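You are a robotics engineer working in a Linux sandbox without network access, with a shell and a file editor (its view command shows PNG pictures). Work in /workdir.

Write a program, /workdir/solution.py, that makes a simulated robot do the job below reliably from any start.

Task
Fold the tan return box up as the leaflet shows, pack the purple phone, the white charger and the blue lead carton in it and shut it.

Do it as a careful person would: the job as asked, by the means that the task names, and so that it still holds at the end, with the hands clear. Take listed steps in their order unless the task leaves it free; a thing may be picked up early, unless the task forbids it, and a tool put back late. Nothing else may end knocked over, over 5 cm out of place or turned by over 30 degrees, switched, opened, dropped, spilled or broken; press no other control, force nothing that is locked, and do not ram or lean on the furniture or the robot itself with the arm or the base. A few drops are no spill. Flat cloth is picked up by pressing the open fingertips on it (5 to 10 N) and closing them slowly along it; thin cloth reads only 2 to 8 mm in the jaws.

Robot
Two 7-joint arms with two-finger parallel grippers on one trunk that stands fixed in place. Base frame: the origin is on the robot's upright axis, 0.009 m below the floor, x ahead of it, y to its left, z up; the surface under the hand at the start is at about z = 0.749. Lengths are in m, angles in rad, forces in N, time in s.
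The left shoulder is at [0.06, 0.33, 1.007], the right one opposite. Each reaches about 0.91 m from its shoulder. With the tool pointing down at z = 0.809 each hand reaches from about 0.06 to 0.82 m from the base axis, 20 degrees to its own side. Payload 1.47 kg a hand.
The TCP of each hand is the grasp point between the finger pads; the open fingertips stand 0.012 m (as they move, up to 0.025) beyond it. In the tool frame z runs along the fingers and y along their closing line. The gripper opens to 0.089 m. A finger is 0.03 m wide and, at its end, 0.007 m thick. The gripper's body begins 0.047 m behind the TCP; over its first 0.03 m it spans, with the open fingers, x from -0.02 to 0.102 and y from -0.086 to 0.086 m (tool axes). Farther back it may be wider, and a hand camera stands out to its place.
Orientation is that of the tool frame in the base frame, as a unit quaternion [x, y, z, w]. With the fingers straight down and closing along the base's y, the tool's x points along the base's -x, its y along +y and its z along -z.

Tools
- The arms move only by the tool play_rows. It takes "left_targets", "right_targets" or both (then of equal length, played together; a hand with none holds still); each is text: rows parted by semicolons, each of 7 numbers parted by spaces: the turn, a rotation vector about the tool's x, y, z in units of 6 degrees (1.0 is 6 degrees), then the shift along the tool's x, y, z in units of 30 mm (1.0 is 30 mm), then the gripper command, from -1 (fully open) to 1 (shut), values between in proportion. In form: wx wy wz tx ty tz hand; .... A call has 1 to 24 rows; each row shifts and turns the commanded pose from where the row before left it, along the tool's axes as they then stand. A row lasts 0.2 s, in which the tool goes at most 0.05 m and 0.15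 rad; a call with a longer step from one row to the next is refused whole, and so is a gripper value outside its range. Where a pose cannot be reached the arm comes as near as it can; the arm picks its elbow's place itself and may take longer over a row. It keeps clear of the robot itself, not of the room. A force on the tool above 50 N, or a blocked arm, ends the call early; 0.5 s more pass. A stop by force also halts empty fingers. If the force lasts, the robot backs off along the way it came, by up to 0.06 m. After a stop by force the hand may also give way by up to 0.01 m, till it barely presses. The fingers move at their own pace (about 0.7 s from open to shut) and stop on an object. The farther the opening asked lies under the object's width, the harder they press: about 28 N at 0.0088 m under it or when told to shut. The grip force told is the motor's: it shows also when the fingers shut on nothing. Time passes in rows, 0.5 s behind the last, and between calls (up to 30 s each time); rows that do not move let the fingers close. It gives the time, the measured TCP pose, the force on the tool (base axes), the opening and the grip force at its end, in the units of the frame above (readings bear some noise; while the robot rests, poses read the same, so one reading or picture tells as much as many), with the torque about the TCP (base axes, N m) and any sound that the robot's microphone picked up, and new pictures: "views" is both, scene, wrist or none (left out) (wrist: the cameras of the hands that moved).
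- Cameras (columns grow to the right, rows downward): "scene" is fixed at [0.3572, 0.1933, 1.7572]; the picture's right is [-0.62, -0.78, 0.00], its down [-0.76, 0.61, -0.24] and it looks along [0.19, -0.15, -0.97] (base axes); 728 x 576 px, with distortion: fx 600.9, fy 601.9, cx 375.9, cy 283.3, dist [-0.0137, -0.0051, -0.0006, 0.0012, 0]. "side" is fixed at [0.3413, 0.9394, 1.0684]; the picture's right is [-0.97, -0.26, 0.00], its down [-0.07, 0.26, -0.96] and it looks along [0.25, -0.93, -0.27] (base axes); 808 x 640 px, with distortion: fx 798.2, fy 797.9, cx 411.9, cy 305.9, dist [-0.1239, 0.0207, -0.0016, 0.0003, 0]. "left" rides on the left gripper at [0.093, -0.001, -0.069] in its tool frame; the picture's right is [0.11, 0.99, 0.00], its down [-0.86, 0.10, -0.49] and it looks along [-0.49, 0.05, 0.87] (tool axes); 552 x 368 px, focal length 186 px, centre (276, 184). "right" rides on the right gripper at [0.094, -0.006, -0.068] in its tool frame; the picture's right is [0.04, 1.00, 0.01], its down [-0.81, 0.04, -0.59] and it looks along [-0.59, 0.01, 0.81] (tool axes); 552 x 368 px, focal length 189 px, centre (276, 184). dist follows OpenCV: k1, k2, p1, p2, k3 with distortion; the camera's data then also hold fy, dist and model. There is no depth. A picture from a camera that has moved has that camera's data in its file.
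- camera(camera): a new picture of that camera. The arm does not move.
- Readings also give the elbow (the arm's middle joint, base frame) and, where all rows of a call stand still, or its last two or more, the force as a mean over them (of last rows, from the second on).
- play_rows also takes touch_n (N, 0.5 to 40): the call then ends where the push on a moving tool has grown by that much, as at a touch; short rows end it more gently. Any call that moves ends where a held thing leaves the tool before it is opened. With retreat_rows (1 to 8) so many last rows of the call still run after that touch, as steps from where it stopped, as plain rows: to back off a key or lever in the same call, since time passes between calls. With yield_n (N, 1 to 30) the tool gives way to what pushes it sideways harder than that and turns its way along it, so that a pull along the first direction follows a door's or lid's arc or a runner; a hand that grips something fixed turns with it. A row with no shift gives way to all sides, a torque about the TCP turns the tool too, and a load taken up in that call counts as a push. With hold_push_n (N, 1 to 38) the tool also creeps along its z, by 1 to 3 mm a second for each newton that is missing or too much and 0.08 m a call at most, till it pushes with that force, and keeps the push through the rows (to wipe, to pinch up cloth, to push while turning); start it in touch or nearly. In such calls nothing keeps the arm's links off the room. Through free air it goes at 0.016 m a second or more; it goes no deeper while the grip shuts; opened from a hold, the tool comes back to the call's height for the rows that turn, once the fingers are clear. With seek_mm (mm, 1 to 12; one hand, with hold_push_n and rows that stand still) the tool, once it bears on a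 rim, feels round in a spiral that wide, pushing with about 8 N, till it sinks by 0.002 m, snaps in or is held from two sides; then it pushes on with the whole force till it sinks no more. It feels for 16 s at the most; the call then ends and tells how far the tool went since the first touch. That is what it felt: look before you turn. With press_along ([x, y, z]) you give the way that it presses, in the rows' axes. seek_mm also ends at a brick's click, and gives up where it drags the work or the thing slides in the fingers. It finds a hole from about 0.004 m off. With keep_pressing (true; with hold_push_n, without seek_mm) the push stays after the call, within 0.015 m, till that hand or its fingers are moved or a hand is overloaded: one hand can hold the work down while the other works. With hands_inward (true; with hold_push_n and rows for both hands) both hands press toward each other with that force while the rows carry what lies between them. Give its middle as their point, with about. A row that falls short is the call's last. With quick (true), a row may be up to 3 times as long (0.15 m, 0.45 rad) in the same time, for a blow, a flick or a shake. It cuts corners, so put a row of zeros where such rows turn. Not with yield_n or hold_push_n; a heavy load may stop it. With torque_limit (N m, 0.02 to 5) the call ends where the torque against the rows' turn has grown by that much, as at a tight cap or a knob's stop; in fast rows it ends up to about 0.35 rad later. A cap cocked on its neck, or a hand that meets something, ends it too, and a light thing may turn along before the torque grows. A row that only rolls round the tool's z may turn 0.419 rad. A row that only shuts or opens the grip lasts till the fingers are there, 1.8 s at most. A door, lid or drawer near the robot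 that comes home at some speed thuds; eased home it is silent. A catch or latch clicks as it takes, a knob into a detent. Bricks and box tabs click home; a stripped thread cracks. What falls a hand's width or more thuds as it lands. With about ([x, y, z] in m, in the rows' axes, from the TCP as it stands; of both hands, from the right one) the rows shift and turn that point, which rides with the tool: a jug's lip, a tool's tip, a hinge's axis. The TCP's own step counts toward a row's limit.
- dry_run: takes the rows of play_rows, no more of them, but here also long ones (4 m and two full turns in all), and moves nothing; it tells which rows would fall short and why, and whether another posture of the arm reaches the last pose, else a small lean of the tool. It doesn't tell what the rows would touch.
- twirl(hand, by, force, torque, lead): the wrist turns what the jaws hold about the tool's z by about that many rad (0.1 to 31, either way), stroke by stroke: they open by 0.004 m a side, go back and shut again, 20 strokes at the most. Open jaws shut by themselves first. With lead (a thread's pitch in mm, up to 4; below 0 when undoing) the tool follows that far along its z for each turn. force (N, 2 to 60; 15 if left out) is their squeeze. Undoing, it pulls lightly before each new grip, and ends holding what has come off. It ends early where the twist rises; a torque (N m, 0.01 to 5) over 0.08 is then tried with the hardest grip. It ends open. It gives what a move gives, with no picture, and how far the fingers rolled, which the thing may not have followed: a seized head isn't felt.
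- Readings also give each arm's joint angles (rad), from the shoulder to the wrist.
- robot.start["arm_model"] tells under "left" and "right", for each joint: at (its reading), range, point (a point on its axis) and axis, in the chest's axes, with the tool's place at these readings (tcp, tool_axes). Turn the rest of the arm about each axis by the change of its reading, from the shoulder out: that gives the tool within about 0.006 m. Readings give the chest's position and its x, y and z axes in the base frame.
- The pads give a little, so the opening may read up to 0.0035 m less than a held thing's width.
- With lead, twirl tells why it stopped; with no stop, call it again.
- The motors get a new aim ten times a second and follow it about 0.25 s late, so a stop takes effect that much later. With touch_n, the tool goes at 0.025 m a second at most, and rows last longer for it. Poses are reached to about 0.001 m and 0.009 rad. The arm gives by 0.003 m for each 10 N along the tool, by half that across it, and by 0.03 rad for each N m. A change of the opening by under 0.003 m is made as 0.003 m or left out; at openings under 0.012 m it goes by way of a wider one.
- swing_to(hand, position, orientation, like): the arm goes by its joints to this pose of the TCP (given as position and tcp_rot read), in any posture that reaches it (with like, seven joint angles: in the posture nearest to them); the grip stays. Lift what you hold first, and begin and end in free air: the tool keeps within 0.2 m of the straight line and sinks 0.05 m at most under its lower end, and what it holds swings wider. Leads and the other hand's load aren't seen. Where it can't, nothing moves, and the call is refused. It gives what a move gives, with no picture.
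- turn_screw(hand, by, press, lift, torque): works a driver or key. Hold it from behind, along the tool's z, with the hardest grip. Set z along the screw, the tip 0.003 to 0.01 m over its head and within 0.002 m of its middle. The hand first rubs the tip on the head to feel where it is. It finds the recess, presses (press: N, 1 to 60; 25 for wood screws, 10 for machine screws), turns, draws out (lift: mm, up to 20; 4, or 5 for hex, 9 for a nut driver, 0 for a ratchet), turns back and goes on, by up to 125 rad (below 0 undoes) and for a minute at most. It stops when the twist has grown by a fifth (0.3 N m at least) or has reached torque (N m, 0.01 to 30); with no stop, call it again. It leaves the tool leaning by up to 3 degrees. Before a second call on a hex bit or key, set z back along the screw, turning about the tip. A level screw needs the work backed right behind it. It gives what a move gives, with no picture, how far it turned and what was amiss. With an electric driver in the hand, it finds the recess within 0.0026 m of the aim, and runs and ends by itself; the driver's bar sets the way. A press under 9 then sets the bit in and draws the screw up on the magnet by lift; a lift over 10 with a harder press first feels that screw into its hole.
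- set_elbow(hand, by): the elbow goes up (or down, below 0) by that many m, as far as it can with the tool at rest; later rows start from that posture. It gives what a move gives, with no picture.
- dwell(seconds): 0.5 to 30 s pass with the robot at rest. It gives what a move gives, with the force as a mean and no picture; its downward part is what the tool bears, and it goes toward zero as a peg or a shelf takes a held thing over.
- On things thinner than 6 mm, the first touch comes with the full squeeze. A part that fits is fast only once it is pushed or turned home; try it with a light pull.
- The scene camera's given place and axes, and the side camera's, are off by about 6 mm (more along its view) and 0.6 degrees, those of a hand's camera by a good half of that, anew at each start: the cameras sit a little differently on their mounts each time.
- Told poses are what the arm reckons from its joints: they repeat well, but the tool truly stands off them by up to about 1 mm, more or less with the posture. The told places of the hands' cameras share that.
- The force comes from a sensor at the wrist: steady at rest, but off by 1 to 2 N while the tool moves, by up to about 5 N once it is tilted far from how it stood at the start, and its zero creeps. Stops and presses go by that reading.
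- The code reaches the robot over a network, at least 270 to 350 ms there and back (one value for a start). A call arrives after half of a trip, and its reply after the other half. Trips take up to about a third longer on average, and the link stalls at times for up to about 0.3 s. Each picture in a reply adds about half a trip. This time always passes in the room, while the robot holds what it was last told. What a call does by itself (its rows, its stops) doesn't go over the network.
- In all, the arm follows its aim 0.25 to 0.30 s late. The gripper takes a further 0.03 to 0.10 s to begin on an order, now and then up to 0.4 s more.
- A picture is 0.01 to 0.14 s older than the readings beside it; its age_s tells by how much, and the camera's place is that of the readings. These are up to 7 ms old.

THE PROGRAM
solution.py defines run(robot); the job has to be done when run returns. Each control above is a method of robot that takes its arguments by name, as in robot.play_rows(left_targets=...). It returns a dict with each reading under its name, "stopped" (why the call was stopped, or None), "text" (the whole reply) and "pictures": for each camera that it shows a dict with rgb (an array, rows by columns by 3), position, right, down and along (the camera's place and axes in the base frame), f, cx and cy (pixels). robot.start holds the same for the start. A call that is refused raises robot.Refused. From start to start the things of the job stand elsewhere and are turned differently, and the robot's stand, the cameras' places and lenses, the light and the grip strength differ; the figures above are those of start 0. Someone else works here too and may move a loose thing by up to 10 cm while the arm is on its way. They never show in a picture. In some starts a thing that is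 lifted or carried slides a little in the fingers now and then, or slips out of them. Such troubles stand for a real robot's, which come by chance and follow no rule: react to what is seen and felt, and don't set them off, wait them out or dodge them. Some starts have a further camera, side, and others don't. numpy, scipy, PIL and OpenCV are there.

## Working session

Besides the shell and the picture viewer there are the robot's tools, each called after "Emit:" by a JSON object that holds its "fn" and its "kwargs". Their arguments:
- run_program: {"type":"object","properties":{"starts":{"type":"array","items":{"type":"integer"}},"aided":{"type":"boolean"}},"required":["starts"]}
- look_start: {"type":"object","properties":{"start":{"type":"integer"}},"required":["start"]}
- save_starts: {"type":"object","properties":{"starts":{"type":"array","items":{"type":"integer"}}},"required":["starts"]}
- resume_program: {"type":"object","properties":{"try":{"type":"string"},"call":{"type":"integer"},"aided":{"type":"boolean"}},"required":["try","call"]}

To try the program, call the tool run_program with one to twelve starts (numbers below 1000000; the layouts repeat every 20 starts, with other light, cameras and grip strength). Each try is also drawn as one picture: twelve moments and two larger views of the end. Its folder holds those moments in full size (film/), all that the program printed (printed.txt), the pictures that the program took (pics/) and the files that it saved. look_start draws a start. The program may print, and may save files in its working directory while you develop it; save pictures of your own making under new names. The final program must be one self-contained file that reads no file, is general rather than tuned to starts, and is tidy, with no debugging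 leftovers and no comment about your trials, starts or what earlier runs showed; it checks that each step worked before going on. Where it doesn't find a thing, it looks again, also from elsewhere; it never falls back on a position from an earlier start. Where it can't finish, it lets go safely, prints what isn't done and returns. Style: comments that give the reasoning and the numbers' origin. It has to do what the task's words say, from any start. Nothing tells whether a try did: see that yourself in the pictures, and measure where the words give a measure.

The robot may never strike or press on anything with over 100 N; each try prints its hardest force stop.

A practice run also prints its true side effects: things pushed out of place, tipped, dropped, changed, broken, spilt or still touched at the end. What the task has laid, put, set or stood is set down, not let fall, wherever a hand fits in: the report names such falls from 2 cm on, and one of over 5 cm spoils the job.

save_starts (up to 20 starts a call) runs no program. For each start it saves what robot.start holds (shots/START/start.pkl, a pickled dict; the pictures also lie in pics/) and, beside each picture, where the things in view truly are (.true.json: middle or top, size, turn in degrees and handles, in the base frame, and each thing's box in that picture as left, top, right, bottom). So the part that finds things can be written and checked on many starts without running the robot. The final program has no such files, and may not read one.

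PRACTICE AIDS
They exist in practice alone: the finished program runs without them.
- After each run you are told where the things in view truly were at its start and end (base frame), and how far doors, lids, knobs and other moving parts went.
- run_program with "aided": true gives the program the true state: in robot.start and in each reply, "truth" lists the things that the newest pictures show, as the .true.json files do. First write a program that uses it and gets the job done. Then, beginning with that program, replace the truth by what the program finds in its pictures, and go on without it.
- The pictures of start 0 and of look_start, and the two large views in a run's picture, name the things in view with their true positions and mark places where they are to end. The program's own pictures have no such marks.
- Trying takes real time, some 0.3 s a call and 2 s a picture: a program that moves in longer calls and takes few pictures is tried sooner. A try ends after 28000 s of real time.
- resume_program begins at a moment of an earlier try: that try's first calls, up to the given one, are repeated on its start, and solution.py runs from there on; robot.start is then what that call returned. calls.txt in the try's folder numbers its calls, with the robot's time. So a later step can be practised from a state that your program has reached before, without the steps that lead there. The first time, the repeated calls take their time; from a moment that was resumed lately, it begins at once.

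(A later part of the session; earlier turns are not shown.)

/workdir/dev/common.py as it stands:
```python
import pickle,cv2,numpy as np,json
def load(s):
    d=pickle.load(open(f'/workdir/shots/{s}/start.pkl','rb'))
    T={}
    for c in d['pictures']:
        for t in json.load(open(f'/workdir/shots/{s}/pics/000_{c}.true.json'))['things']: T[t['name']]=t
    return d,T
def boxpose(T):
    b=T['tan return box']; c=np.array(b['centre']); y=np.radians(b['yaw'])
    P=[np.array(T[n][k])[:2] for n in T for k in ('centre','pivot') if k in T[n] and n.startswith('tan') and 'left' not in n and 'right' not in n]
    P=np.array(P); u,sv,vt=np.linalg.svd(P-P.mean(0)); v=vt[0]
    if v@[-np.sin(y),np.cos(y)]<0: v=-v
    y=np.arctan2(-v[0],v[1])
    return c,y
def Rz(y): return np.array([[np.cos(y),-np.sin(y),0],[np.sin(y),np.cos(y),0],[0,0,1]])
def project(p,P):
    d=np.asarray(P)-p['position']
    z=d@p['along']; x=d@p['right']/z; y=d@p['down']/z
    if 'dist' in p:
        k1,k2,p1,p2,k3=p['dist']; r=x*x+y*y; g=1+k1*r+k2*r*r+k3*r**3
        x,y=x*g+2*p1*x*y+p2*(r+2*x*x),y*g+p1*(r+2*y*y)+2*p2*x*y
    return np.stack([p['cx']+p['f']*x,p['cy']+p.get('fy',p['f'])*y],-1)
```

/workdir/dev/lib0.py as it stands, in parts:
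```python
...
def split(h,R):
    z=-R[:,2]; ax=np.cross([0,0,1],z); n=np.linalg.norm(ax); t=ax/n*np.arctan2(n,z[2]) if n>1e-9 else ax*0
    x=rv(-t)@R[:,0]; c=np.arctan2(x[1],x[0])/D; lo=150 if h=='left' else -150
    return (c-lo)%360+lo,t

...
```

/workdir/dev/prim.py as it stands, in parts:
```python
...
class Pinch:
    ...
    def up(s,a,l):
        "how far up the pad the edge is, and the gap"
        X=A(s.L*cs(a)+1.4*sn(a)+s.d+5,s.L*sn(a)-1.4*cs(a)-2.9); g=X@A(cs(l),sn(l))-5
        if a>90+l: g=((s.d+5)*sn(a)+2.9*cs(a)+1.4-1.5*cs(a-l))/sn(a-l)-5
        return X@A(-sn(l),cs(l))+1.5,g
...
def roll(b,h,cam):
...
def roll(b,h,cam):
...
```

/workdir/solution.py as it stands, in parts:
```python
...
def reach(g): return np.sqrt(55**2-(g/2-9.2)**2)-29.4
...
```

```bash
cd /workdir/src && cat > 1_base.py <<'EOF'
"""Fold the return box, pack the phone, the charger and the lead carton, shut it.

One hand holds the card down while the other folds.  Folded card springs back
to about 0.57 of the largest angle that it was bent to, so whatever has to stand
by itself (sides, ears, wings) is first bent far past the right angle.

Lengths are in mm, angles in degrees and forces in N.  Most places are given in
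the box's frame: its origin lies on the table under the middle of the box's
bottom, u runs to the box's right side, v toward its lid and z up.
"""
import re

import cv2
import numpy as np
from scipy.optimize import least_squares
from scipy.spatial.transform import Rotation

# ---------------------------------------------------------------- geometry

X, Y, Z = np.eye(3)
LEFT, RIGHT = HANDS = ('left', 'right')


class Trouble(Exception):
    """A step didn't come out as it should."""


def vec(*numbers):
    return np.array(numbers, float)


def cos(angle):
    return np.cos(np.radians(angle))


def sin(angle):
    return np.sin(np.radians(angle))


def norm(v):
    return np.linalg.norm(v, axis=-1)


def wrap(angle, period=360):
    return (angle + period / 2) % period - period / 2


def heading(azimuth):
    return vec(cos(azimuth), sin(azimuth), 0)


def azimuth(v):
    return np.degrees(np.arctan2(v[1], v[0]))


def turn(rotation_vector):
    return Rotation.from_rotvec(np.radians(rotation_vector)).as_matrix()


def turn_vector(matrix):
    return np.degrees(Rotation.from_matrix(matrix).as_rotvec())


def tool(camera, lean=0, toward=0):
    """Tool axes: fingers down, the camera's side at azimuth `camera`, and then
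    the wrist leant by `lean` toward azimuth `toward`."""
    return turn(lean * heading(toward + 90)) @ turn(camera * Z) @ np.diag([1., -1, -1])


class Frame:
    """A level frame in the robot's base frame."""

    def __init__(self, x=0., y=0., z=0., yaw=0.):
        self.origin, self.yaw, self.axes = vec(x, y, z), yaw, turn(yaw * Z)

    def to_base(self, points):
        return np.asarray(points, float) @ self.axes.T + self.origin

    def from_base(self, points):
        return (np.asarray(points, float) - self.origin) @ self.axes

    def moved(self, u=0., v=0., z=0., yaw=0.):
        return Frame(*self.to_base((u, v, z)), self.yaw + yaw)


class Prism:
    """A convex outline drawn out along z, then turned by `axes` and shifted."""

    def __init__(self, outline, height, axes, shift):
        low = np.c_[np.asarray(outline, float), np.zeros(len(outline))]
        out = np.cross(np.roll(low, -1, 0) - low, Z)
        out *= np.sign(((low - low.mean(0)) * out).sum(1))[:, None] / norm(out)[:, None]
        self.low, self.high = low @ axes.T + shift, (low + height * Z) @ axes.T + shift
        self.normals = np.vstack([out, -Z, Z]) @ axes.T
        self.offsets = (self.normals * np.vstack([self.low, self.low[0], self.high[0]])).sum(1)

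    def depth(self, eye, rays):
        """How far each ray goes from the eye till it meets the prism (inf: never)."""
        rate = rays @ self.normals.T
        cut = (self.offsets - self.normals @ eye) / np.where(rate == 0, 1e-12, rate)
        near = np.where(rate < 0, cut, 0).max(-1)
        return np.where(near < np.where(rate >= 0, cut, np.inf).min(-1), near, np.inf)

    def contour(self, eye, spacing):
        """Points on the rim as seen from the eye, each with the rim's direction
        there and a direction that leads off the prism across the line of sight."""
        n = len(self.low)
        faces_eye = self.normals @ eye > self.offsets
        middle = (self.low.mean(0) + self.high.mean(0)) / 2
        found = [np.zeros((0, 3, 3))]
        for i in range(n):
            j = (i + 1) % n
            for a, b, other in ((self.low[i], self.low[j], n), (self.high[i], self.high[j], n + 1),
                                (self.low[j], self.high[j], j)):
                count = int(norm(b - a) / spacing)
                if count and faces_eye[i] != faces_eye[other]:
                    out = np.cross(b - a, a - eye)
                    out *= np.sign(out @ (a - middle)) / norm(out)
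                    points = a + np.outer((np.arange(count) + .5) / count, b - a)
                    found.append(np.stack(np.broadcast_arrays(points, (b - a) / norm(b - a), out), 1))
        return np.concatenate(found)


# ---------------------------------------------------------------- the blank

CARD = 2.8          # thickness of the corrugated card; creases turn about its middle


def band(half_a, v_a, half_b, v_b):
    return [(-half_a, v_a), (half_a, v_a), (half_b, v_b), (-half_b, v_b)]


# The die-cut pattern as measured on the flat blank.  For each panel: the panel
# that it hangs on, a point of the crease, the azimuth in which it leaves the
# crease, and its outline.
PANELS = {
    'bottom': (None, (0, 0), 0, band(94, -74.1, 94, 74.1)),
    'front wall': ('bottom', (0, -74.1), -90, band(95, -74.1, 95, -112.2)),
    'wall top': ('front wall', (0, -112.2), -90, band(90.5, -112.2, 90.5, -118.9)),
    'inner wall': ('wall top', (0, -118.9), -90, band(90.5, -118.9, 88, -155.2)),
    'back wall': ('bottom', (0, 74.1), 90, band(91.5, 74.1, 91.5, 112.1)),
    'lid': ('back wall', (0, 112.1), 90, band(89.5, 112.1, 89.5, 249.9)),
    'flap': ('lid', (0, 249.9), 90, band(84, 249.9, 73, 279.6)),
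}
SIDES = {'right': 1, 'left': -1}
for _side, _sign in SIDES.items():
    for _name, _parent, _crease, _out, _outline in (
            ('side', 'bottom', (94, 0), 0, [(94, -70.8), (132, -70.8), (132, 70.8), (94, 70.8)]),
            ('back ear', _side + ' side', (94, 70.8), 90,
             [(97, 70.8), (130, 70.8), (130, 97), (120, 115.8), (97, 115.8)]),
            ('front ear', _side + ' side', (94, -70.8), -90,
             [(97, -70.8), (130, -70.8), (130, -101), (120, -119.6), (97, -119.6)]),
            ('tab', 'inner wall', (0, -155.2), -90, [(34, -155.2), (69, -155.2), (67, -158), (36, -158)]),
            ('wing', 'lid', (89.5, 0), 0,
             [(89.5, 118), (94, 119), (107, 130), (119, 151.6), (119, 232), (89.5, 242)])):
        PANELS[f'{_side} {_name}'] = (_parent, (_sign * _crease[0], _crease[1]), 90 + _sign * (_out - 90),
                                      [(_sign * u, v) for u, v in _outline])


def box_prisms(frame, angles):
    """The panels in the base frame, with their creases bent by `angles` (0: flat)."""
    placed, prisms = {None: (frame.axes, frame.origin)}, {}
    for name, (parent, crease, out, outline) in PANELS.items():
        axes, shift = placed[parent]
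        pivot = vec(*crease, CARD / 2)
        bent = axes @ turn(angles.get(name, 0) * heading(out - 90))
        placed[name] = bent, shift + axes @ pivot - bent @ pivot
        prisms[name] = Prism(outline, CARD, *placed[name])
    return prisms


EOF
cat > 2_vision.py <<'EOF'
# ---------------------------------------------------------------- seeing the box

def ramp(x, zero, one):
    return np.clip((x - zero) / (one - zero), 0, 1)


def colour_cast(rgb):
    """The camera's tint: table, walls and robot are grey and fill most of a picture."""
    pixels = cv2.blur(rgb, (5, 5))[::3, ::3].reshape(-1, 3).astype(float)
    pixels = pixels[(pixels.min(1) > 45) & (pixels.max(1) < 248)]
    tints = np.log(pixels[:, [0, 2]] / pixels[:, [1]])
    tints = tints[tints[:, 0] - tints[:, 1] < np.percentile(tints[:, 0] - tints[:, 1], 20) + .2]
    mode = tints[np.argmin(norm(tints - np.median(tints, 0)))]
    for radius in (.15, .1, .06, .06):
        mode = tints[norm(tints - mode) < radius].mean(0)
    return np.exp([mode[0], 0, mode[1]]).astype(np.float32)


class View:
    """A picture with its camera's geometry and the tint taken out."""

    def __init__(self, picture, cast, mount=np.zeros(6)):
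        self.rgb = picture['rgb'].astype(np.float32) / cast
        self.focus = vec(picture['f'], picture.get('fy', picture['f']))
        self.centre = vec(picture['cx'], picture['cy'])
        self.dist = vec(*picture.get('dist', np.zeros(5)))
        self.told_eye = 1000 * vec(*picture['position'])
        self.told_axes = np.array([picture[k] for k in ('right', 'down', 'along')], float).T
        self.remount(mount)
        red, green, blue = cv2.split(cv2.GaussianBlur(self.rgb, (0, 0), .7) + 4)
        self.grey = (red + green + blue) / 3
        self.warm, self.yellow = np.log(red / green), np.log(green / blue)
        # Against grey, the card's (warm, yellow) is about (0.15, 0.24), the board's
        # (0.7, 0.08); the floor is brown too, but far darker.
        along, across = .53 * self.warm + .85 * self.yellow, .85 * self.warm - .53 * self.yellow
        self.lit = ramp(self.grey / np.percentile(self.grey, 80), .22, .32)
        self.tan = ramp(along, .06, .24) * ramp(abs(across) - .15 * along, .14, .06) * self.lit
        self.red = ramp(self.warm, .3, .5) * ramp(abs(self.yellow - .08), .4, .25) * ramp(across, .15, .3)

    def remount(self, mount):
        """Correct the told camera by a shift and a turn in its own axes."""
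        self.eye = self.told_eye + self.told_axes @ mount[:3]
        self.axes = self.told_axes @ turn(mount[3:])

    def distort(self, x, y):
        k1, k2, p1, p2, k3 = self.dist
        r = np.minimum(x * x + y * y, 2)
        gain = 1 + r * (k1 + r * (k2 + r * k3))
        return np.stack([x * gain + 2 * p1 * x * y + p2 * (r + 2 * x * x),
                         y * gain + 2 * p2 * x * y + p1 * (r + 2 * y * y)], -1)

    def project(self, points):
        local = (points - self.eye) @ self.axes
        depth = np.maximum(local[..., 2], 1)
        return self.centre + self.focus * self.distort(local[..., 0] / depth, local[..., 1] / depth)

    def rays(self, pixels):
        wanted = (pixels - self.centre) / self.focus
        flat = wanted.copy()
        for _ in range(4):
            flat += wanted - self.distort(flat[..., 0], flat[..., 1])
        rays = np.concatenate([flat, np.ones_like(flat[..., :1])], -1) @ self.axes.T
        return rays / norm(rays)[..., None]

    def shows(self, pixels, margin=0):
        return ((pixels >= margin) & (pixels <= vec(*self.grey.shape[::-1]) - 1 - margin)).all(-1)

    def rim(self, contour):
        """A contour's pixels and its outward normals in the picture."""
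        pixels = self.project(contour[:, 0])
        normals = (self.project(contour[:, 0] + contour[:, 1]) - pixels)[:, ::-1] * (1, -1)
        side = np.sign(((self.project(contour[:, 0] + contour[:, 2]) - pixels) * normals).sum(1))
        return pixels, normals * (side / np.maximum(norm(normals), 1e-9))[:, None]


def sample(image, pixels):
    """The image at a 2-D array of pixel places; 0 outside."""
    pixels = np.clip(pixels, -9, 9999).astype(np.float32)
    return cv2.remap(image.astype(np.float32), pixels[..., 0], pixels[..., 1], cv2.INTER_LINEAR)


def across(image, pixels, normals, steps):
    """Profiles of the image along the normals."""
    return sample(image, pixels[:, None] + steps[..., None] * normals[:, None])


def plane(us, vs, z=0.):
    return np.stack(np.broadcast_arrays(us[:, None], vs[None, :], z), -1).astype(float)


def sharpen(view, pixels, normals):
    """Move edge points to the middle of the colour step that lies within 2 pixels."""
    steps = np.arange(-2.25, 2.3, .5)
    for _ in range(2):
        weight = (np.diff(across(view.rgb, pixels, normals, steps), axis=1) ** 2).sum(2) + 1e-6
        pixels = pixels + normals * (weight @ (steps[1:] - .25) / weight.sum(1))[:, None]
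    return pixels


def match_outline(view, frame, angles, skip, reach):
    """Pair points of the box's outline with the card's edge, sought `reach` mm round.

    Gives the points (box frame), the edge's pixels, the normals, and how many
    points should have shown.  Panels in `skip` only hide others.
    """
    prisms = box_prisms(frame, angles)
    contour = np.concatenate([p.contour(view.eye, 4) for name, p in prisms.items() if name not in skip])
    pixels, normals = view.rim(contour)
    free = view.shows(pixels, 6)
    probes = view.rays(pixels[:, None] + vec(1, 4)[:, None] * normals[:, None])
    for prism in prisms.values():
        free &= np.isinf(prism.depth(view.eye, probes)).all(1)
    points, pixels, normals = contour[free, 0], pixels[free], normals[free]
    if not len(points):
        return points, pixels, normals, 0
    span = np.clip(reach * view.focus[0] / ((points - view.eye) @ view.axes[:, 2]), 2.5, 30)
    steps = np.arange(-33., 34)
    tan = across(view.tan, pixels, normals, steps)
    drop = cv2.filter2D(tan, -1, vec(1, 1, 1, 0, -1, -1, -1)[None] / 3)
    drop *= (abs(steps) <= span[:, None]) * (1 - .25 * abs(steps) / span[:, None])
    edge = sharpen(view, pixels + steps[drop.argmax(1), None] * normals, normals)
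    # Where the black fingers cover the card, nothing is expected and nothing found.
    expected = across(view.lit, pixels, normals, vec(-3)[None])[:, 0] > .5
    found = expected & (drop.max(1) > .4) & view.shows(edge, 5)
    return frame.from_base(points[found]), edge[found], normals[found], expected.sum()


def misfit(view, frame, match):
    points, edge, normals, _ = match
    return ((view.project(frame.to_base(points)) - edge) * normals).sum(1)


def fit_box(views, frame, angles, skip=(), reach=12, free_z=False):
    """Fit the box's place to its outline; None where the outline doesn't bear it out."""
    for span in (reach, reach / 2, 3, 3):
        matches = [match_outline(view, frame, angles, skip, span) for view in views]

        def errors(change):
            moved = frame.moved(*change * (1, 1, free_z, 1))
            return np.concatenate([misfit(v, moved, m) for v, m in zip(views, matches)] + [.02 * change])

        best = least_squares(errors, np.zeros(4), loss='cauchy', f_scale=max(.7, span / 4)).x
        rest = errors(best)
        slopes = np.array([errors(best + d) - rest for d in np.eye(4)[[0, 1, 3]]])
        frame = frame.moved(*best * (1, 1, free_z, 1))
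    good = abs(rest) < (3 if free_z else 1.5)
    # Edges that all run one way would agree with a box that has slid along them.
    doubt = np.sqrt(np.diag(np.linalg.inv(slopes[:, good] @ slopes[:, good].T + 1e-6 * np.eye(3))))
    if good.sum() < max(30, .45 * sum(m[3] for m in matches)) or doubt.max() > .8:
        return None
    return frame


def search_box(views, frame, angles, reach):
    """Seek the box within `reach` of the frame, turned any way, by its tan shape."""
    cell, half = 5, 340
    steps = np.arange(-half, half + 1, cell)
    wide = np.arange(-half - reach, half + reach + 1, cell)
    prisms, pairs = box_prisms(frame, angles).values(), []
    for view in views:
        rays = frame.to_base(plane(steps, steps)) - view.eye
        shape = np.any([np.isfinite(p.depth(view.eye, rays)) for p in prisms], 0).astype(np.float32)
        pixels = view.project(frame.to_base(plane(wide, wide)))
        pairs.append((sample(view.tan - .3 * view.lit, pixels), 2 * shape - cv2.dilate(shape, np.ones((13, 13)))))
    best = -np.inf, frame
    for yaw in range(-180, 180, 3):
        spin = cv2.getRotationMatrix2D((half / cell, half / cell), yaw, 1)
        score = sum(cv2.matchTemplate(seen, cv2.warpAffine(shape, spin, shape.shape), cv2.TM_CCORR)
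                    for seen, shape in pairs)
        if score.max() > best[0]:
            u, v = cell * vec(*np.unravel_index(score.argmax(), score.shape)) - reach
            best = score.max(), frame.moved(u, v, 0, yaw)
    return best[1]


def calibrate(views, frame):
    """Find how both hand cameras truly sit, from views of the flat blank.

    The told mounts are off by about 3 mm and 0.35 degrees, more than the folds
    allow.  The blank's size and the table's felt height fix a camera's height
    and tilt, and views with the hand turned round fix the rest.
    """
    spread = np.tile(vec(3, 3, 3, .35, .35, .35), 2)
    state = np.zeros(15)

    def apply(state):
        for hand, mount in zip(HANDS, state[3:].reshape(2, 6)):
            for view in views[hand]:
                view.remount(mount)
        return frame.moved(*state[:2], 0, state[2])

    every = views[LEFT] + views[RIGHT]
    for span in (14, 7, 3, 3):
        now = apply(state)
        matches = [match_outline(view, now, {}, (), span) for view in every]

        def errors(state):
            moved = apply(state)
            return np.concatenate([misfit(v, moved, m) for v, m in zip(every, matches)] + [state[3:] / spread])

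        state = least_squares(errors, state, loss='soft_l1', f_scale=span / 8).x
    if (abs(errors(state)) < 1.2).sum() < .5 * sum(m[3] for m in matches):
        raise Trouble("the hand cameras' views of the blank don't agree")
    return dict(zip(HANDS, state[3:].reshape(2, 6))), apply(state)


def find_table_edge(views, box):
    """A frame on the table's near edge, x into the table: the line before the
    box along which the dark floor meets the light top."""
    xs, ys = np.arange(-400., 0, 3), np.arange(-250., 300, 10)
    best = 0, None
    for yaw in np.arange(-30, 30.1, .5):
        frame = Frame(*box.origin, yaw)
        rises = []
        for view in views:
            pixels = view.project(frame.to_base(plane(xs, ys)))
            light, shown = np.log(sample(view.grey, pixels) + 1), view.shows(pixels, 1)
            rises.append(np.clip(light[4:] - light[:-4], 0, 1) * (shown[4:] & shown[:-4]))
        score = (np.max(rises, 0) + .2 * np.mean(rises, 0)).mean(1)
        if score.max() > best[0]:
            best = score.max(), frame.moved(xs[score.argmax() + 2])
    return best[1] if best[0] > .35 else None


def find_board(views, box):
    """The corners of the red board: the largest red patch near the box's front."""
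    steps = np.arange(-500., 500, 4)
    points = box.to_base((0, -250, 0)) + plane(steps, steps, BOARD_HEIGHT)
    red = np.max([sample(view.red, view.project(points)) for view in views], 0) > .5
    red = cv2.morphologyEx(red.astype(np.uint8), cv2.MORPH_OPEN, np.ones((3, 3)))
    count, labels, stats, _ = cv2.connectedComponentsWithStats(cv2.dilate(red, np.ones((7, 7))))
    if count < 2 or stats[1:, 4].max() < 900:
        return None
    patch = points[(labels == 1 + stats[1:, 4].argmax()) & (red > 0)]
    corners = cv2.boxPoints(cv2.minAreaRect(patch[:, :2].astype(np.float32)))
    return np.c_[corners, np.full(4, patch[0, 2])]


EOF
sed -i 's/^CARD = 2.8 .*/&\nBOARD_HEIGHT = 6    # of the red board that the three things lie on/' 1_base.py
cd ../dev && cat > t1.py <<'EOF'
import time,sys
from common import load,boxpose
exec(open('../src/1_base.py').read()+open('../src/2_vision.py').read())
np.set_printoptions(precision=1,suppress=True,linewidth=200)
import pickle; out={}
for s in range(40):
    d,T=load(s); c,y=boxpose(T); t=time.time()
    V=[View(p,colour_cast(p['rgb'])) for p in (d['pictures'][k] for k in ('left','right','scene'))]
    f=search_box(V,Frame(570,50,745),{},350); g=fit_box(V[:1],f,{},reach=20,free_z=True); h=g or f
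    e=find_table_edge(V,h); B=find_board(V,h); out[s]=(h.origin,h.yaw,e.origin,e.yaw,B)
    print(s,(f.origin-c*1000)[:2],round(f.yaw-np.degrees(y),1),g and (g.origin-c*1000+1.4*Z,round(g.yaw-np.degrees(y),1).item()),'edge',e and (round(e.origin[0]+(e.origin[1]-100)*np.tan(np.radians(e.yaw))),e.yaw.item()),'board',B.mean(0)[:2],norm(B[1]-B[[0,2]]),round(time.time()-t,1))
pickle.dump(out,open('lay.pkl','wb'))
EOF
python3 t1.py
```

```text
0 [2. 5.] 1.3 (array([-2.6, -1.3,  2.7]), 0.3) edge (369, 7.5) board [ 567.9 -131.4] [179.6 272.1] 0.9
1 [-6. -1.] 0.4 (array([-1.1, -1.3,  5. ]), 0.5) edge (438, -6.0) board [ 609.9 -294.6] [283.1 205.1] 0.9
2 [-10.  -2.] 0.0 (array([ 1.7,  1.4, -2.3]), -0.0) edge (312, -10.5) board [ 440.6 -285.5] [295.1 212.3] 0.9
3 [2. 5.] 0.7 (array([-2.8,  4.1,  5.8]), 0.1) edge (367, -11.5) board [ 578.1 -276.4] [267.7 205.2] 0.9
4 [-6.  0.] 1.4 (array([-2.8, -4.3,  2.6]), 0.2) edge (483, 9.5) board [ 713.9 -136.5] [173.6 244.7] 1.0
5 [-6.  2.] -0.9 (array([ 0.2, -1.4,  6.8]), -0.3) edge (453, 9.0) board [ 697.6 -138. ] [188.5 274.5] 0.9
6 [-13.  -6.] 1.7 (array([ 1.1, -2.9, -5.4]), 0.5) edge (341, -4.5) board [ 618.  -258.4] [204.9 271. ] 0.8
7 [-3. -2.] -0.8 (array([-1.5, -1. ,  0.3]), 0.3) edge (388, -11.5) board [ 521.1 -563. ] [286.6 198.8] 0.8
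8 [-10.  -3.] -1.6 (array([ 0.9, -1.7,  4.9]), 0.4) edge (262, -8.0) board [ 409.9 -239.5] [251.7 178.2] 0.8
9 [-4. -2.] 1.0 (array([-3.9, -0.7,  0.7]), 0.2) edge (400, -2.0) board [ 676.9 -284.7] [264.1 176.6] 0.8
10 [ 2. -1.] 0.6 (array([ 3.1, -4.5, -3.5]), 0.2) edge (320, 6.0) board [ 563.8 -189.3] [271.6 187. ] 0.8
11 [ 2. -1.] -0.6 (array([-1.1, -1.6,  0.7]), -0.3) edge (283, 13.0) board [ 691.4 -157. ] [183.5 274.1] 0.9
12 [-2. -7.] -1.1 (array([-2.2, -2.2,  0.1]), -0.1) edge (454, 4.5) board [ 674.7 -186.7] [185.2 273.8] 0.9
13 [-1. -5.] -1.0 (array([-3.8, -0.9, -2.4]), -0.1) edge (250, -4.0) board [ 502.9 -263.4] [194.7 280.2] 0.8
14 [ 4. -4.] 0.1 (array([1.4, 1.6, 2.4]), 0.0) edge (444, -11.5) board [ 570.4 -364.3] [171.2 258. ] 0.8
15 [-7. -4.] 1.2 (array([-6.1, -3. ,  1.6]), -0.3) edge (501, -14.0) board [ 611.8 -416.9] [250.6 167.7] 0.8
16 [-3. -2.] -1.9 (array([2.1, 2.1, 6.4]), -0.2) edge (333, 7.0) board [ 543.3 -151.5] [247.3 176.1] 0.8
17 [-3. -8.] 0.4 (array([-4.8, -1.2, -2.7]), 0.2) edge (415, -4.0) board [ 678.6 -313.7] [192.3 251.7] 0.8
18 [-3. -4.] -0.3 (array([0. , 2.3, 3.4]), 0.2) edge (288, 12.0) board [ 574.6 -176.5] [242.4 170.9] 0.8
19 [-3. -9.] -1.2 (array([-2. , -5.6, -0.2]), -0.3) edge (495, 0.0) board [ 672.7 -245.7] [176.2 255.3] 0.8
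20 [2. 0.] 1.4 (array([-2.7, -5.6, -5. ]), 0.3) edge (375, 7.5) board [ 571.5 -139.1] [181.9 273.2] 0.8
21 [-6. -1.] 0.4 (array([ 5.3, -2.3, -3.7]), 0.4) edge (438, -5.5) board [ 612.6 -296.5] [282.9 195.6] 0.8
22 [ 0. -2.] 0.0 (array([ 2.6, -0.1,  6.6]), -0.3) edge (322, -10.5) board [ 444.9 -294.3] [280.2 203.3] 0.8
23 [ 2. -5.] 0.7 (array([ 0.7, -5.3, -1.2]), -0.1) edge (376, -12.0) board [ 574.8 -291.1] [267.9 192.1] 0.8
24 [ -1. -10.] 1.4 (array([ 0.4, -2.6,  1.3]), 0.0) edge (479, 8.0) board [ 716.  -139.5] [163.2 256.8] 0.8
25 [-1.  2.] -0.9 (array([-1. ,  3.6,  2.6]), 0.3) edge (463, 9.5) board [ 703.6 -134.9] [187.2 274.5] 0.7
26 [-8.  4.] -1.2 (array([-4. , -2.6,  1. ]), 0.1) edge (335, -5.0) board [ 619.1 -256.6] [196.1 279.7] 0.8
27 [-8. -7.] -0.7 (array([-7.4, -2.5, 11.2]), 0.1) edge (384, -12.0) board [ 510.7 -561.4] [280.1 194.9] 0.9
28 [ -5. -13.] -1.6 (array([ 2.4,  0.8, -4.7]), 0.3) edge (269, -7.0) board [ 410.4 -243.9] [265.9 183.8] 0.9
29 [ 1. -2.] 1.0 (array([ 4.9, -6.3, -5.6]), 0.3) edge (390, 2.0) board [ 689.4 -293.5] [265.  184.5] 0.9
30 [ 2. -1.] 0.6 (array([2.8, 0.3, 3.7]), -0.1) edge (318, 6.5) board [ 559.2 -189.9] [269.4 187.4] 0.9
31 [-3. -1.] -0.6 (array([-1.4, -4.2,  5.3]), -0.3) edge (265, 15.0) board [ 681.5 -155.3] [194.5 264.7] 0.8
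32 [-2. -7.] -1.1 (array([-3.5, -3.4, -2.3]), 0.0) edge (450, 3.5) board [ 681.2 -187. ] [186.1 284. ] 0.8
33 [ -6. -11.] -1.0 (array([-4.2, -0.8, -0.3]), -0.2) edge (246, -4.5) board [ 499.3 -262.3] [191.6 283.3] 0.9
34 [-1.  1.] 0.1 (array([-1.2,  0. ,  3.1]), 0.2) edge (444, -11.5) board [ 584.8 -375. ] [205.8 265.2] 0.8
35 [-7.  1.] 1.2 (array([-1.1,  2.6, -5.3]), 0.0) edge (485, -10.0) board [ 610.6 -408.7] [245.8 170.5] 0.8
36 [-8. -2.] 1.1 (array([ 3.9, -1.3, -5.9]), 0.0) edge (333, 9.0) board [ 545.  -146.1] [252.  171.4] 0.8
37 [-3. -3.] 0.4 (array([-4. , -5.1,  0.8]), 0.2) edge (422, -2.5) board [ 670.9 -310.7] [172.  256.8] 0.8
38 [-8. -4.] -0.4 (array([ 6.8, -5.1, -4.2]), -0.1) edge (287, 11.5) board [ 579.8 -175.8] [254.5 181.1] 0.8
39 [2. 6.] 1.8 (array([ 5.3, -0.4,  2.5]), 0.4) edge (454, 0.5) board [ 676.5 -239.4] [180.6 263. ] 0.8
```

```bash
cd /workdir/src && cat > 4_arms.py <<'EOF'
# ---------------------------------------------------------------- the arms

PAD = 6.5           # a fingertip's thickness
HALF_FINGER = 15    # half a finger's width
OPEN = 88.8         # the widest opening
SHOULDERS = {LEFT: vec(60, 330, 1007), RIGHT: vec(60, -330, 1007)}


def beyond(gap):
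    """How far the fingertips stand beyond the TCP; they swing on 55 mm links."""
    return np.sqrt(55 ** 2 - (gap / 2 - 9.2) ** 2) - 29.4


class Way:
    """A waypoint: the tool's point `at` (tool axes, from the middle between the
    fingertips) lies at `point` and pushes with the force `push`.  The fingers
    stand `gap` apart and are told to close `squeeze` more.  The hand comes by
    at most `step` a row."""

    def __init__(self, point, axes, gap=0, at=(0, 0, 0), step=40, push=(0, 0, 0), squeeze=0):
        self.point, self.axes, self.step, self.push = vec(*point), axes, step, vec(*push)
        self.at, self.opening = vec(*at) + beyond(gap) * Z, gap - squeeze


class Arms:
    """Plays waypoints that are given in `frame`."""

    def __init__(self, robot):
        self.robot, self.reading, self.frame = robot, robot.start, Frame()
        self.model = robot.start['arm_model']
        # Rows go on from the commanded pose, which no reading tells, so it is kept here.
        self.aim = {hand: self.pose(hand) for hand in HANDS}
        self.opening = {hand: self.gap(hand) for hand in HANDS}
        self.height_error = dict.fromkeys(HANDS, 0.)
        self.clicks = 0

    def pose(self, hand):
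        return (1000 * vec(*self.reading[hand + '_position']),
                Rotation.from_quat(self.reading[hand + '_tcp_rot']).as_matrix())

    def gap(self, hand):
        return 1000 * self.reading[hand + '_finger_gap']

    def grip_force(self, hand):
        return self.reading[hand + '_gripper_force']

    def force(self, hand):
        return vec(*self.reading[hand + '_wrist_force']) @ self.frame.axes

    def tip(self, hand, at=(0, 0, 0)):
        position, axes = self.pose(hand)
        return self.frame.from_base(position + axes @ (at + beyond(self.gap(hand)) * Z)) - self.height_error[hand] * Z

    def here(self, hand, shift=(0, 0, 0), opening=None, step=40, relaxed=False):
        """A waypoint off the commanded pose or, relaxed, off the measured one."""
        position, axes = self.pose(hand) if relaxed else self.aim[hand]
        opening = self.opening[hand] if opening is None else opening
        point = self.frame.from_base(position) - self.height_error[hand] * Z + shift
        return Way(point, self.frame.axes.T @ axes, opening, -beyond(opening) * Z, step)

    def give(self, hand, axes, at, force):
        """How far the tool shifts and turns under a force at its point `at`.

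        The stiffnesses (N m/rad of joints, trunk and tool, N/m along and across
        the tool) come from presses on a table.  The shift is kept to 25 mm, as
        an arm that lags its aim by more counts as blocked.
        """
        model, spin, shift, joints = self.model[hand], np.eye(3), np.zeros(3), []
        for axis, point, angle in zip(model['axis'], model['point'],
                                      np.subtract(self.reading[hand + '_joint angles'], model['at'])):
            axis, point = spin @ axis, spin @ point + shift
            step = turn(np.degrees(angle) * axis)
            spin, shift = step @ spin, step @ (shift - point) + point
            joints.append((axis, point))
        tcp = spin @ model['tcp'] + shift
        jacobian = np.array([np.r_[np.cross(axis, tcp - point), axis]
                             for axis, point in joints + [(axis, -Z) for axis in (X, Y, Z)]])
        load = np.r_[force, np.cross(axes @ at / 1000, force)]
        along = axes[:, 2] * (axes[:, 2] @ force)
        bend = (jacobian @ load / vec(1540, 1210, 915, 645, 430, 720, 230, 10700, 10700, 4870)) @ jacobian
        bend += np.r_[along / 3990 + (force - along) / 11090, load[3:] / 31.3]
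        bend *= .025 / max(norm(bend[:3]), .025)
        return 1000 * bend[:3], np.degrees(bend[3:])

    def target(self, hand, way):
        """The TCP's pose to command for a waypoint."""
        axes = self.frame.axes @ way.axes
        shift, twist = self.give(hand, axes, way.at, self.frame.axes @ way.push)
        position = self.frame.to_base(way.point) + self.height_error[hand] * Z - axes @ way.at
        return position + shift, turn(twist) @ axes

    def slack(self, hand, ways):
        """The reach that is left at the farthest waypoint.  Upper arm and forearm
        span 649; the wrist sits 247 behind the TCP and 76 to the side."""
        def left_over(position, axes):
            arm = position - 247 * axes[:, 2] - SHOULDERS[hand]
            along = arm @ axes[:, 2]
            return 649 - np.hypot(along, norm(arm - along * axes[:, 2]) - 76)
        return min(left_over(*self.target(hand, way)) for way in ways)

    def leaning(self, hand, camera, point):
        """Tool axes for work near a point, leant toward the shoulder as far as reach asks."""
        home = azimuth(self.frame.from_base(SHOULDERS[hand]) - point)
        for lean in range(0, 41, 4):
            if self.slack(hand, [Way(point, tool(camera, lean, home))]) > 25:
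                break
        return tool(camera, lean, home)

    @staticmethod
    def split(hand, axes):
        """The camera's azimuth, in the range that the last joint allows, and the lean."""
        lean = np.degrees(np.arccos(min(-axes[2, 2], 1))) * heading(azimuth(-axes[:, 2]) + 90)
        middle = 330 if hand == LEFT else 30
        return middle + wrap(azimuth(turn(-lean) @ axes[:, 0]) - middle), lean

    def steps(self, hand, start, goal, opening, at=np.zeros(3), step=30):
        """Poses from start to goal, within a row's limits of 50 mm and 8.6 degrees."""
        (camera_a, lean_a), (camera_b, lean_b) = self.split(hand, start[1]), self.split(hand, goal[1])
        a, b = start[0] + start[1] @ at, goal[0] + goal[1] @ at
        count = max(1, int(np.ceil(max(norm(b - a) / step, abs(camera_b - camera_a) / 7.6,
                                       norm(lean_b - lean_a) / 7.5) - 1e-6)))
        while True:
            poses = []
            for k in np.arange(1, count + 1) / count:
                axes = turn(lean_a + k * (lean_b - lean_a)) @ tool(camera_a + k * (camera_b - camera_a))
                poses.append((a + k * (b - a) - axes @ at, axes, opening))
            if all(norm(q[0] - p[0]) < 48 and norm(turn_vector(p[1].T @ q[1])) < 8.4
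                   for p, q in zip([start] + poses, poses)):
                return poses
            count += 1

    def move(self, hand, *ways, **options):
        return self.move_both({hand: ways}, **options)

    def move_both(self, ways, **options):
        """Go through each hand's waypoints; True if a touch ended the move."""
        paths = {}
        for hand in ways:
            path = [self.aim[hand]]
            for way in ways[hand]:
                path += self.steps(hand, path[-1], self.target(hand, way), way.opening, way.at, way.step)
            paths[hand] = path[1:]
        return self.play(paths, **options)

    def rows(self, hand, path):
        rows = []
        for position, axes, opening in path:
            last_position, last_axes = self.aim[hand]
            numbers = (*turn_vector(last_axes.T @ axes) / 6, *(position - last_position) @ last_axes / 30,
                       np.clip(1 - 2 * opening / OPEN, -1, 1))
            rows.append(' '.join(f'{n:.5f}' for n in numbers))
            self.aim[hand], self.opening[hand] = (position, axes), opening
        return ';'.join(rows)

    def play(self, paths, carrying=False, **options):
        while count := max(map(len, paths.values())):
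            paths = {hand: path + path[-1:] * (count - len(path)) for hand, path in paths.items()}
            self.call('play_rows', **{hand + '_targets': self.rows(hand, path[:24]) for hand, path in paths.items()},
                      **options)
            stop, aimed = self.reading['stopped'], self.aim
            short = re.search(r'.*out of reach.*', self.reading['text'])
            if not stop and not short:
                paths = {hand: path[24:] for hand, path in paths.items()}
                continue
            # A stop makes the measured poses the commanded ones, and so ends any press.
            self.aim = {hand: self.pose(hand) if stop or hand in paths else aimed[hand] for hand in HANDS}
            if stop and 'touch_n' in options and 'as much as was asked' in stop:
                return True
            if short or carrying or 'left the tool' not in stop:
                raise Trouble(stop or short[0])
            # Card that slides off a spread finger reads like a lost load; go on from there.
            row = re.search(r'row (\d+)', stop)
            done = min(int(row[1]) if row else 24, count - 1)
            paths = {hand: paths[hand][done:] if hand in paths else [(*aimed[hand], self.opening[hand])]
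                     for hand in HANDS}
            paths = {hand: self.steps(hand, self.aim[hand], path[0], path[0][2]) + path[1:]
                     for hand, path in paths.items()}
        return False

    def call(self, control, **arguments):
        try:
            self.reading = getattr(self.robot, control)(**arguments)
        except self.robot.Refused as refusal:
            raise Trouble(f'{control} was refused: {refusal}') from refusal
        self.clicks += sum(line.count('click') for line in self.reading['text'].splitlines() if 'heard' in line)

    def wait(self, seconds):
        self.call('dwell', seconds=seconds)

    def set_grip(self, hand, opening):
        self.move(hand, self.here(hand, opening=opening))

    def settle(self, hand):
        """For a hand in free air: drop an error in the kept aim."""
        if norm(self.pose(hand)[0] - self.aim[hand][0]) > 1.8:
            self.aim[hand] = self.pose(hand)

    def swing(self, hand, way):
        """Go to a waypoint with the elbow up, clear of the wall and of the other arm."""
        position, axes = self.target(hand, way)
        sign, out = (-1 if hand == LEFT else 1), azimuth(position - SHOULDERS[hand])
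        roll = np.radians(wrap(out - self.split(hand, axes)[0]))
        self.call('swing_to', hand=hand, position=list(position / 1000),
                  orientation=list(Rotation.from_matrix(axes).as_quat()),
                  like=[sign * np.radians(out), .5, 0, 1.5, 0, 1.1, sign * roll])
        self.aim[hand] = position, axes
        self.settle(hand)
        if self.reading['stopped']:
            raise Trouble(self.reading['stopped'])


EOF
cat > 5_fold.py <<'EOF'
# ---------------------------------------------------------------- folding

class Crease:
    """Where a panel is worked: a point of its crease, and the panel's width from there."""

    def __init__(self, name, v, width):
        (u, _), self.out = PANELS[name][1:3]
        self.name, self.width = name, width
        self.pivot, self.outward = vec(u, v, CARD / 2), heading(self.out)

    def along(self, angle):
        return self.outward * cos(angle) + Z * sin(angle)

    def onward(self, angle):
        return Z * cos(angle) - self.outward * sin(angle)

    def point(self, angle, short=0):
        """On the face that is pushed, `short` of the free edge."""
        return self.pivot + (self.width - short) * self.along(angle) - CARD / 2 * self.onward(angle)


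def front_point(wall, top, inner, out, off=0):
    """A point `out` along the inner wall, `off` its outer face, when the front's
    three creases are bent so; and the way that a push on that face goes."""
    def along(angle):
        return vec(0, -cos(angle), sin(angle))
    total = wall + top + inner
    onward = along(total + 90)
    return (vec(0, -74.1, CARD / 2) + 38.1 * along(wall) + 6.7 * along(wall + top) + out * along(total)
            - (CARD / 2 + off) * onward), onward


def lid_point(wall, slope, out):
    """A point on the lid's outer face, with the back wall and the lid at these slopes."""
    return (vec(0, 74.1, CARD / 2) + 38 * vec(0, cos(wall), sin(wall)) + out * vec(0, cos(slope), sin(slope))
            + CARD / 2 * vec(0, sin(slope), -cos(slope)))


def clearance(frame, zones, board):
    """How far the board keeps off zones (half width, least v, greatest v) of a frame."""
    rim = frame.from_base(np.concatenate([np.linspace(a, b, 30) for a, b in zip(board, np.roll(board, 1, 0))]))
    return min(np.max([abs(rim[:, 0]) - half, low - rim[:, 1], rim[:, 1] - high], 0).min()
               for half, low, high in zones)


class Folder:
    """Finds the box and folds it.  `arms.frame` is the box's frame as last seen."""

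    def __init__(self, robot):
        self.robot, self.arms = robot, Arms(robot)
        self.casts = {name: colour_cast(picture['rgb']) for name, picture in robot.start['pictures'].items()}
        self.mounts = {}
        self.angles = {}
        self.unsure = set()
        self.holding = None
        self.place = self.board = None

    # ------------------------------------------------------------ looking

    def view(self, camera):
        picture = self.robot.camera(camera=camera)['pictures'][camera]
        return View(picture, self.casts[camera], self.mounts.get(camera, np.zeros(6)))

    def look(self):
        """Measure the box's place anew."""
        raise NotImplementedError

    def measure(self, *names):
        raise NotImplementedError

    def aside(self, hand):
        """A waypoint on the hand's own side from which its camera sees the box."""
        point = vec(-20, 270, 170) if hand == LEFT else vec(-20, -190, 170)
        return Way(point, self.arms.leaning(hand, 0, point), 30)

    def hover(self, hand, u, v, camera, gap=0, height=100):
        self.arms.move(hand, Way((u, v, height), self.arms.leaning(hand, camera, vec(u, v, height)), gap))
        self.arms.settle(hand)

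    # ------------------------------------------------------------ placing the blank

    def survey(self):
        """Find the blank, the table's edge and the board, and choose where to work."""
        arms = self.arms
        arms.move_both({hand: [arms.here(hand, max(1000 - arms.pose(hand)[0][2], 0) * Z)] for hand in HANDS})
        box = search_box([self.view(camera) for camera in (*HANDS, 'scene')], Frame(570, 50, 745), {}, 350)
        arms.frame = Frame(*np.clip(box.origin, (450, -150, 0), (600, 220, 999)))
        # The hands turn their cameras round by the inner side, so they part first.
        arms.move(LEFT, arms.here(LEFT, (0, 220 - arms.tip(LEFT)[1], 0)))
        arms.swing(RIGHT, Way((0, -220, 240), tool(0), OPEN))
        arms.swing(LEFT, Way((0, 120, 240), tool(0), OPEN))
        views = [self.view(hand) for hand in HANDS]
        box = fit_box(views[:1], search_box(views, box, {}, 150), {}, reach=20, free_z=True)
        if box is None:
            raise Trouble("the flat box wasn't found")
        edge, self.board = find_table_edge(views, box), find_board(views, box)
        if edge is None or self.board is None:
            raise Trouble("the table's edge or the board wasn't found")
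        arms.frame = box
        # Both hands reach all creases when the box lies square to the table, some
        # 470 ahead.  Its bottom stays on the table, the hands stay within the
        # stretch that the blank has left free, and its front keeps off the board.
        free = edge.from_base(box.to_base(plane(vec(-119, 119), vec(-119, 240))))[..., 0].max()
        for y in np.arange(min(40, box.origin[1] + 180), 330, 5):
            rim = edge.moved(v=(y - edge.to_base(130 * X)[1]) / cos(edge.yaw))
            self.place = rim.moved(np.clip(470 - rim.origin[0], 100, max(135, free - 185)))
            if clearance(self.place, [(150, -170, 300), (45, -222, 0)], self.board) > 0:
                break

    def feel(self, hand, v, gap):
        """Set the fingertips on the flat card and give the height at which they bear."""
        arms = self.arms
        arms.move(hand, Way((0, v, 60), tool(0), gap), Way((0, v, 20), tool(0), gap, step=20))
        free = arms.force(hand)[2]
        if not arms.move(hand, Way((0, v, -20), tool(0), gap, step=3), touch_n=4):
            raise Trouble("the fingers didn't meet the card")
        height = arms.tip(hand)[2]
        arms.move(hand, Way((0, v, height), tool(0), gap, push=-8 * Z))
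        if arms.force(hand)[2] - free < 3:
            raise Trouble("the fingers don't bear on the card")
        return arms.tip(hand)[2]

    def slide(self):
        """Slide the box to its place under the left hand's spread fingertips."""
        arms, v, gap = self.arms, (0 if self.angles else 50), (60 if self.angles else 80)
        self.let_go()
        for _ in range(4):
            arms.move_both({LEFT: [Way((0, v + 40, 150), tool(0), gap)],
                            RIGHT: [Way(arms.frame.from_base(self.place.to_base((0, -330, 200))),
                                        tool(self.place.yaw - arms.frame.yaw), 30)]})
            arms.settle(LEFT)
            self.look()
            goal, yaw = arms.frame.from_base(self.place.to_base(v * Y)) * (1, 1, 0), self.place.yaw - arms.frame.yaw
            if norm(goal - v * Y) < 10 and abs(yaw) < 3:
                return
            height = self.feel(LEFT, v, gap)
            if not self.mounts:
                arms.frame, height = arms.frame.moved(z=height - CARD), CARD
            path = self.slide_path(v * Y, goal, yaw)
            arms.move(LEFT, *[Way(point + height * Z, tool(spin), gap, step=15, push=-12 * Z) for point, spin in path],
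                      *[Way(goal + (height + up) * Z, tool(yaw), gap, step=step) for up, step in ((3, 4), (70, 40))])
            arms.frame = Frame(*self.place.origin[:2], arms.frame.origin[2], self.place.yaw)
        raise Trouble("the box doesn't slide to its place")

    def slide_path(self, start, goal, yaw):
        """Places and turns on the way, bowed away from the board as little as keeps off it."""
        frame = self.arms.frame
        zones = [(96, -76, 280)] if self.angles.get('inner wall') else [(132, -120, 240), (90, -158, 280)]
        away = heading(azimuth(start - frame.from_base(self.board.mean(0))))

        def path(bow):
            return [(start + k * (goal - start) + bow * min(k, 1 - k, .1) * 10 * away, yaw * ramp(k, .1, .9))
                    for k in np.linspace(0, 1, 11)]

        def room(bow):
            return min(clearance(frame.moved(*point, spin).moved(*-start), zones, self.board)
                       for point, spin in path(bow)[1:])
        return path(max(range(0, 70, 10), key=lambda bow: min(room(bow), 12)))

    def calibrate(self):
        """Feel the table with each hand and find how the hand cameras sit."""
        arms, views, heights = self.arms, {}, {}
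        for hand, other, side in ((LEFT, RIGHT, 1), (RIGHT, LEFT, -1)):
            arms.move(other, Way((-20, 50 - 340 * side, 200), tool(0), 30))
            views[hand] = []
            for camera, v, height in ((-90, -20, 130), (0, 50, 160), (90, 110, 130)):
                self.hover(hand, 0, 30 + side * v, side * camera, OPEN, height)
                views[hand].append(self.view(hand))
                if camera == 0:
                    heights[hand] = self.feel(hand, 30 + side * 80, 44)
                    arms.move(hand, arms.here(hand, 10 * Z, step=5, relaxed=True), arms.here(hand, 70 * Z))
        arms.frame = arms.frame.moved(z=heights[LEFT] - CARD)
        arms.height_error[RIGHT] += heights[RIGHT] - heights[LEFT]
        self.mounts, arms.frame = calibrate(views, arms.frame)

    # ------------------------------------------------------------ holding down

    def hold(self, hand, v, lean=35, z=CARD, camera=0, force=34):
        """Pin the card at v with shut fingers, the wrist leant out of the other hand's way."""
        arms, other = self.arms, RIGHT if hand == LEFT else LEFT
        if self.holding == (hand, v):
            return
        self.let_go()
        axes = tool(camera, lean, 90 if hand == LEFT else -90)
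        corner = vec(HALF_FINGER, 5, 0) * np.sign(-axes[2].round(3))
        arms.move_both({other: [self.aside(other)],
                        hand: [arms.here(hand)] * 2 + [Way((0, v, 85), axes, at=corner)]})
        arms.settle(hand)
        self.look()
        free = arms.force(hand)[2]
        arms.move(hand, Way((0, v, 60), axes, at=corner), Way((0, v, z + 5), axes, at=corner, step=30),
                  Way((0, v, z), axes, at=corner, step=3), Way((0, v, z), axes, at=corner, step=4, push=-force * Z))
        self.holding = hand, v
        if arms.force(hand)[2] - free < force / 3:
            raise Trouble("the holding hand doesn't bear on the box")

    def let_go(self):
        if self.holding:
            arms, (hand, _), self.holding = self.arms, self.holding, None
            arms.move(hand, *[arms.here(hand, up * Z, step=step, relaxed=True) for up, step in ((0, 6), (6, 6), (85, 40))])

    # ------------------------------------------------------------ single creases

    def pinch(self, crease, camera):
        """Start a panel that lies flat on the table; True if its edge came up.

        One fingertip presses the card down inside the crease, the other stands on
        the table and closes on the cut edge.  Rocking the hand on the first lifts
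        that edge by friction, and after a wait it stays up by some 10 degrees.
        """
        arms, out, rise = self.arms, crease.outward, 19
        side = np.sign(tool(camera)[:, 1] @ out)

        def way(z, gap, squeeze=0, press=26, up=0, off=0, step=40, inward=0, on_both=False):
            angle = np.degrees(np.arcsin(z / crease.width))
            edge = crease.point(angle) * (1, 1, 0) + (z + up) * Z + off * out
            axes = tool(camera, np.degrees(np.arcsin((CARD - z) / (gap + 5))) + .3 * (z == 0), crease.out)
            y = 0 if on_both else -gap / 2 - 5
            return Way(edge + side * (y - gap / 2) * axes[:, 1], axes, gap, (0, side * y, 0), step,
                       -press * Z - inward * out, squeeze)

        arms.move(LEFT, way(0, 80, press=0, up=60, off=4), way(0, 80, press=0, up=6, off=4, step=30),
                  way(0, 80, press=0, off=4, step=3), way(0, 80, press=10, off=4, step=3, on_both=True))
        arms.set_grip(LEFT, 70)
        arms.move(LEFT, way(1.2, 76.5, 6.5),
                  *[way(rise * part, 73 - 3.3 * k, 6.3, inward=3) for k, part in enumerate((.25, .55, .8, 1))])
        arms.wait(3)
        held = arms.grip_force(LEFT) > 6
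        arms.move(LEFT, way(.65 * rise, 65, 5, 20), way(.4 * rise, 67, 3, 10), way(5, 76, press=0, off=4),
                  way(0, 80, press=0, up=8, off=5))
        return held

    def bend(self, crease, camera, to):
        """Bend a flat panel to `to`: pinch it up, then take its edge round with a finger's pad."""
        arms = self.arms
        side = np.sign(tool(camera)[:, 1] @ crease.outward)

        def pad(point, lean, step=10, push=(0, 0, 0)):
            return Way(point, tool(camera, lean, crease.out), 44, (0, 22 * side, 0), step, push)

        self.hover(LEFT, *crease.point(0, 36)[:2], camera, 80)
        self.look()
        self.unsure.add(crease.name)
        self.pinch(crease, camera)
        arms.move(LEFT, pad(crease.point(0, -5) + 8 * Z, 8), pad(crease.point(0, -5) + Z, 8, 4))
        # While the panel is low, only friction lifts its edge, so the pad also pushes toward the crease.
        arms.move(LEFT, *[pad(crease.point(angle) + min(8, crease.width * sin(angle) - 1)
                              * tool(camera, lean, crease.out)[:, 2], lean,
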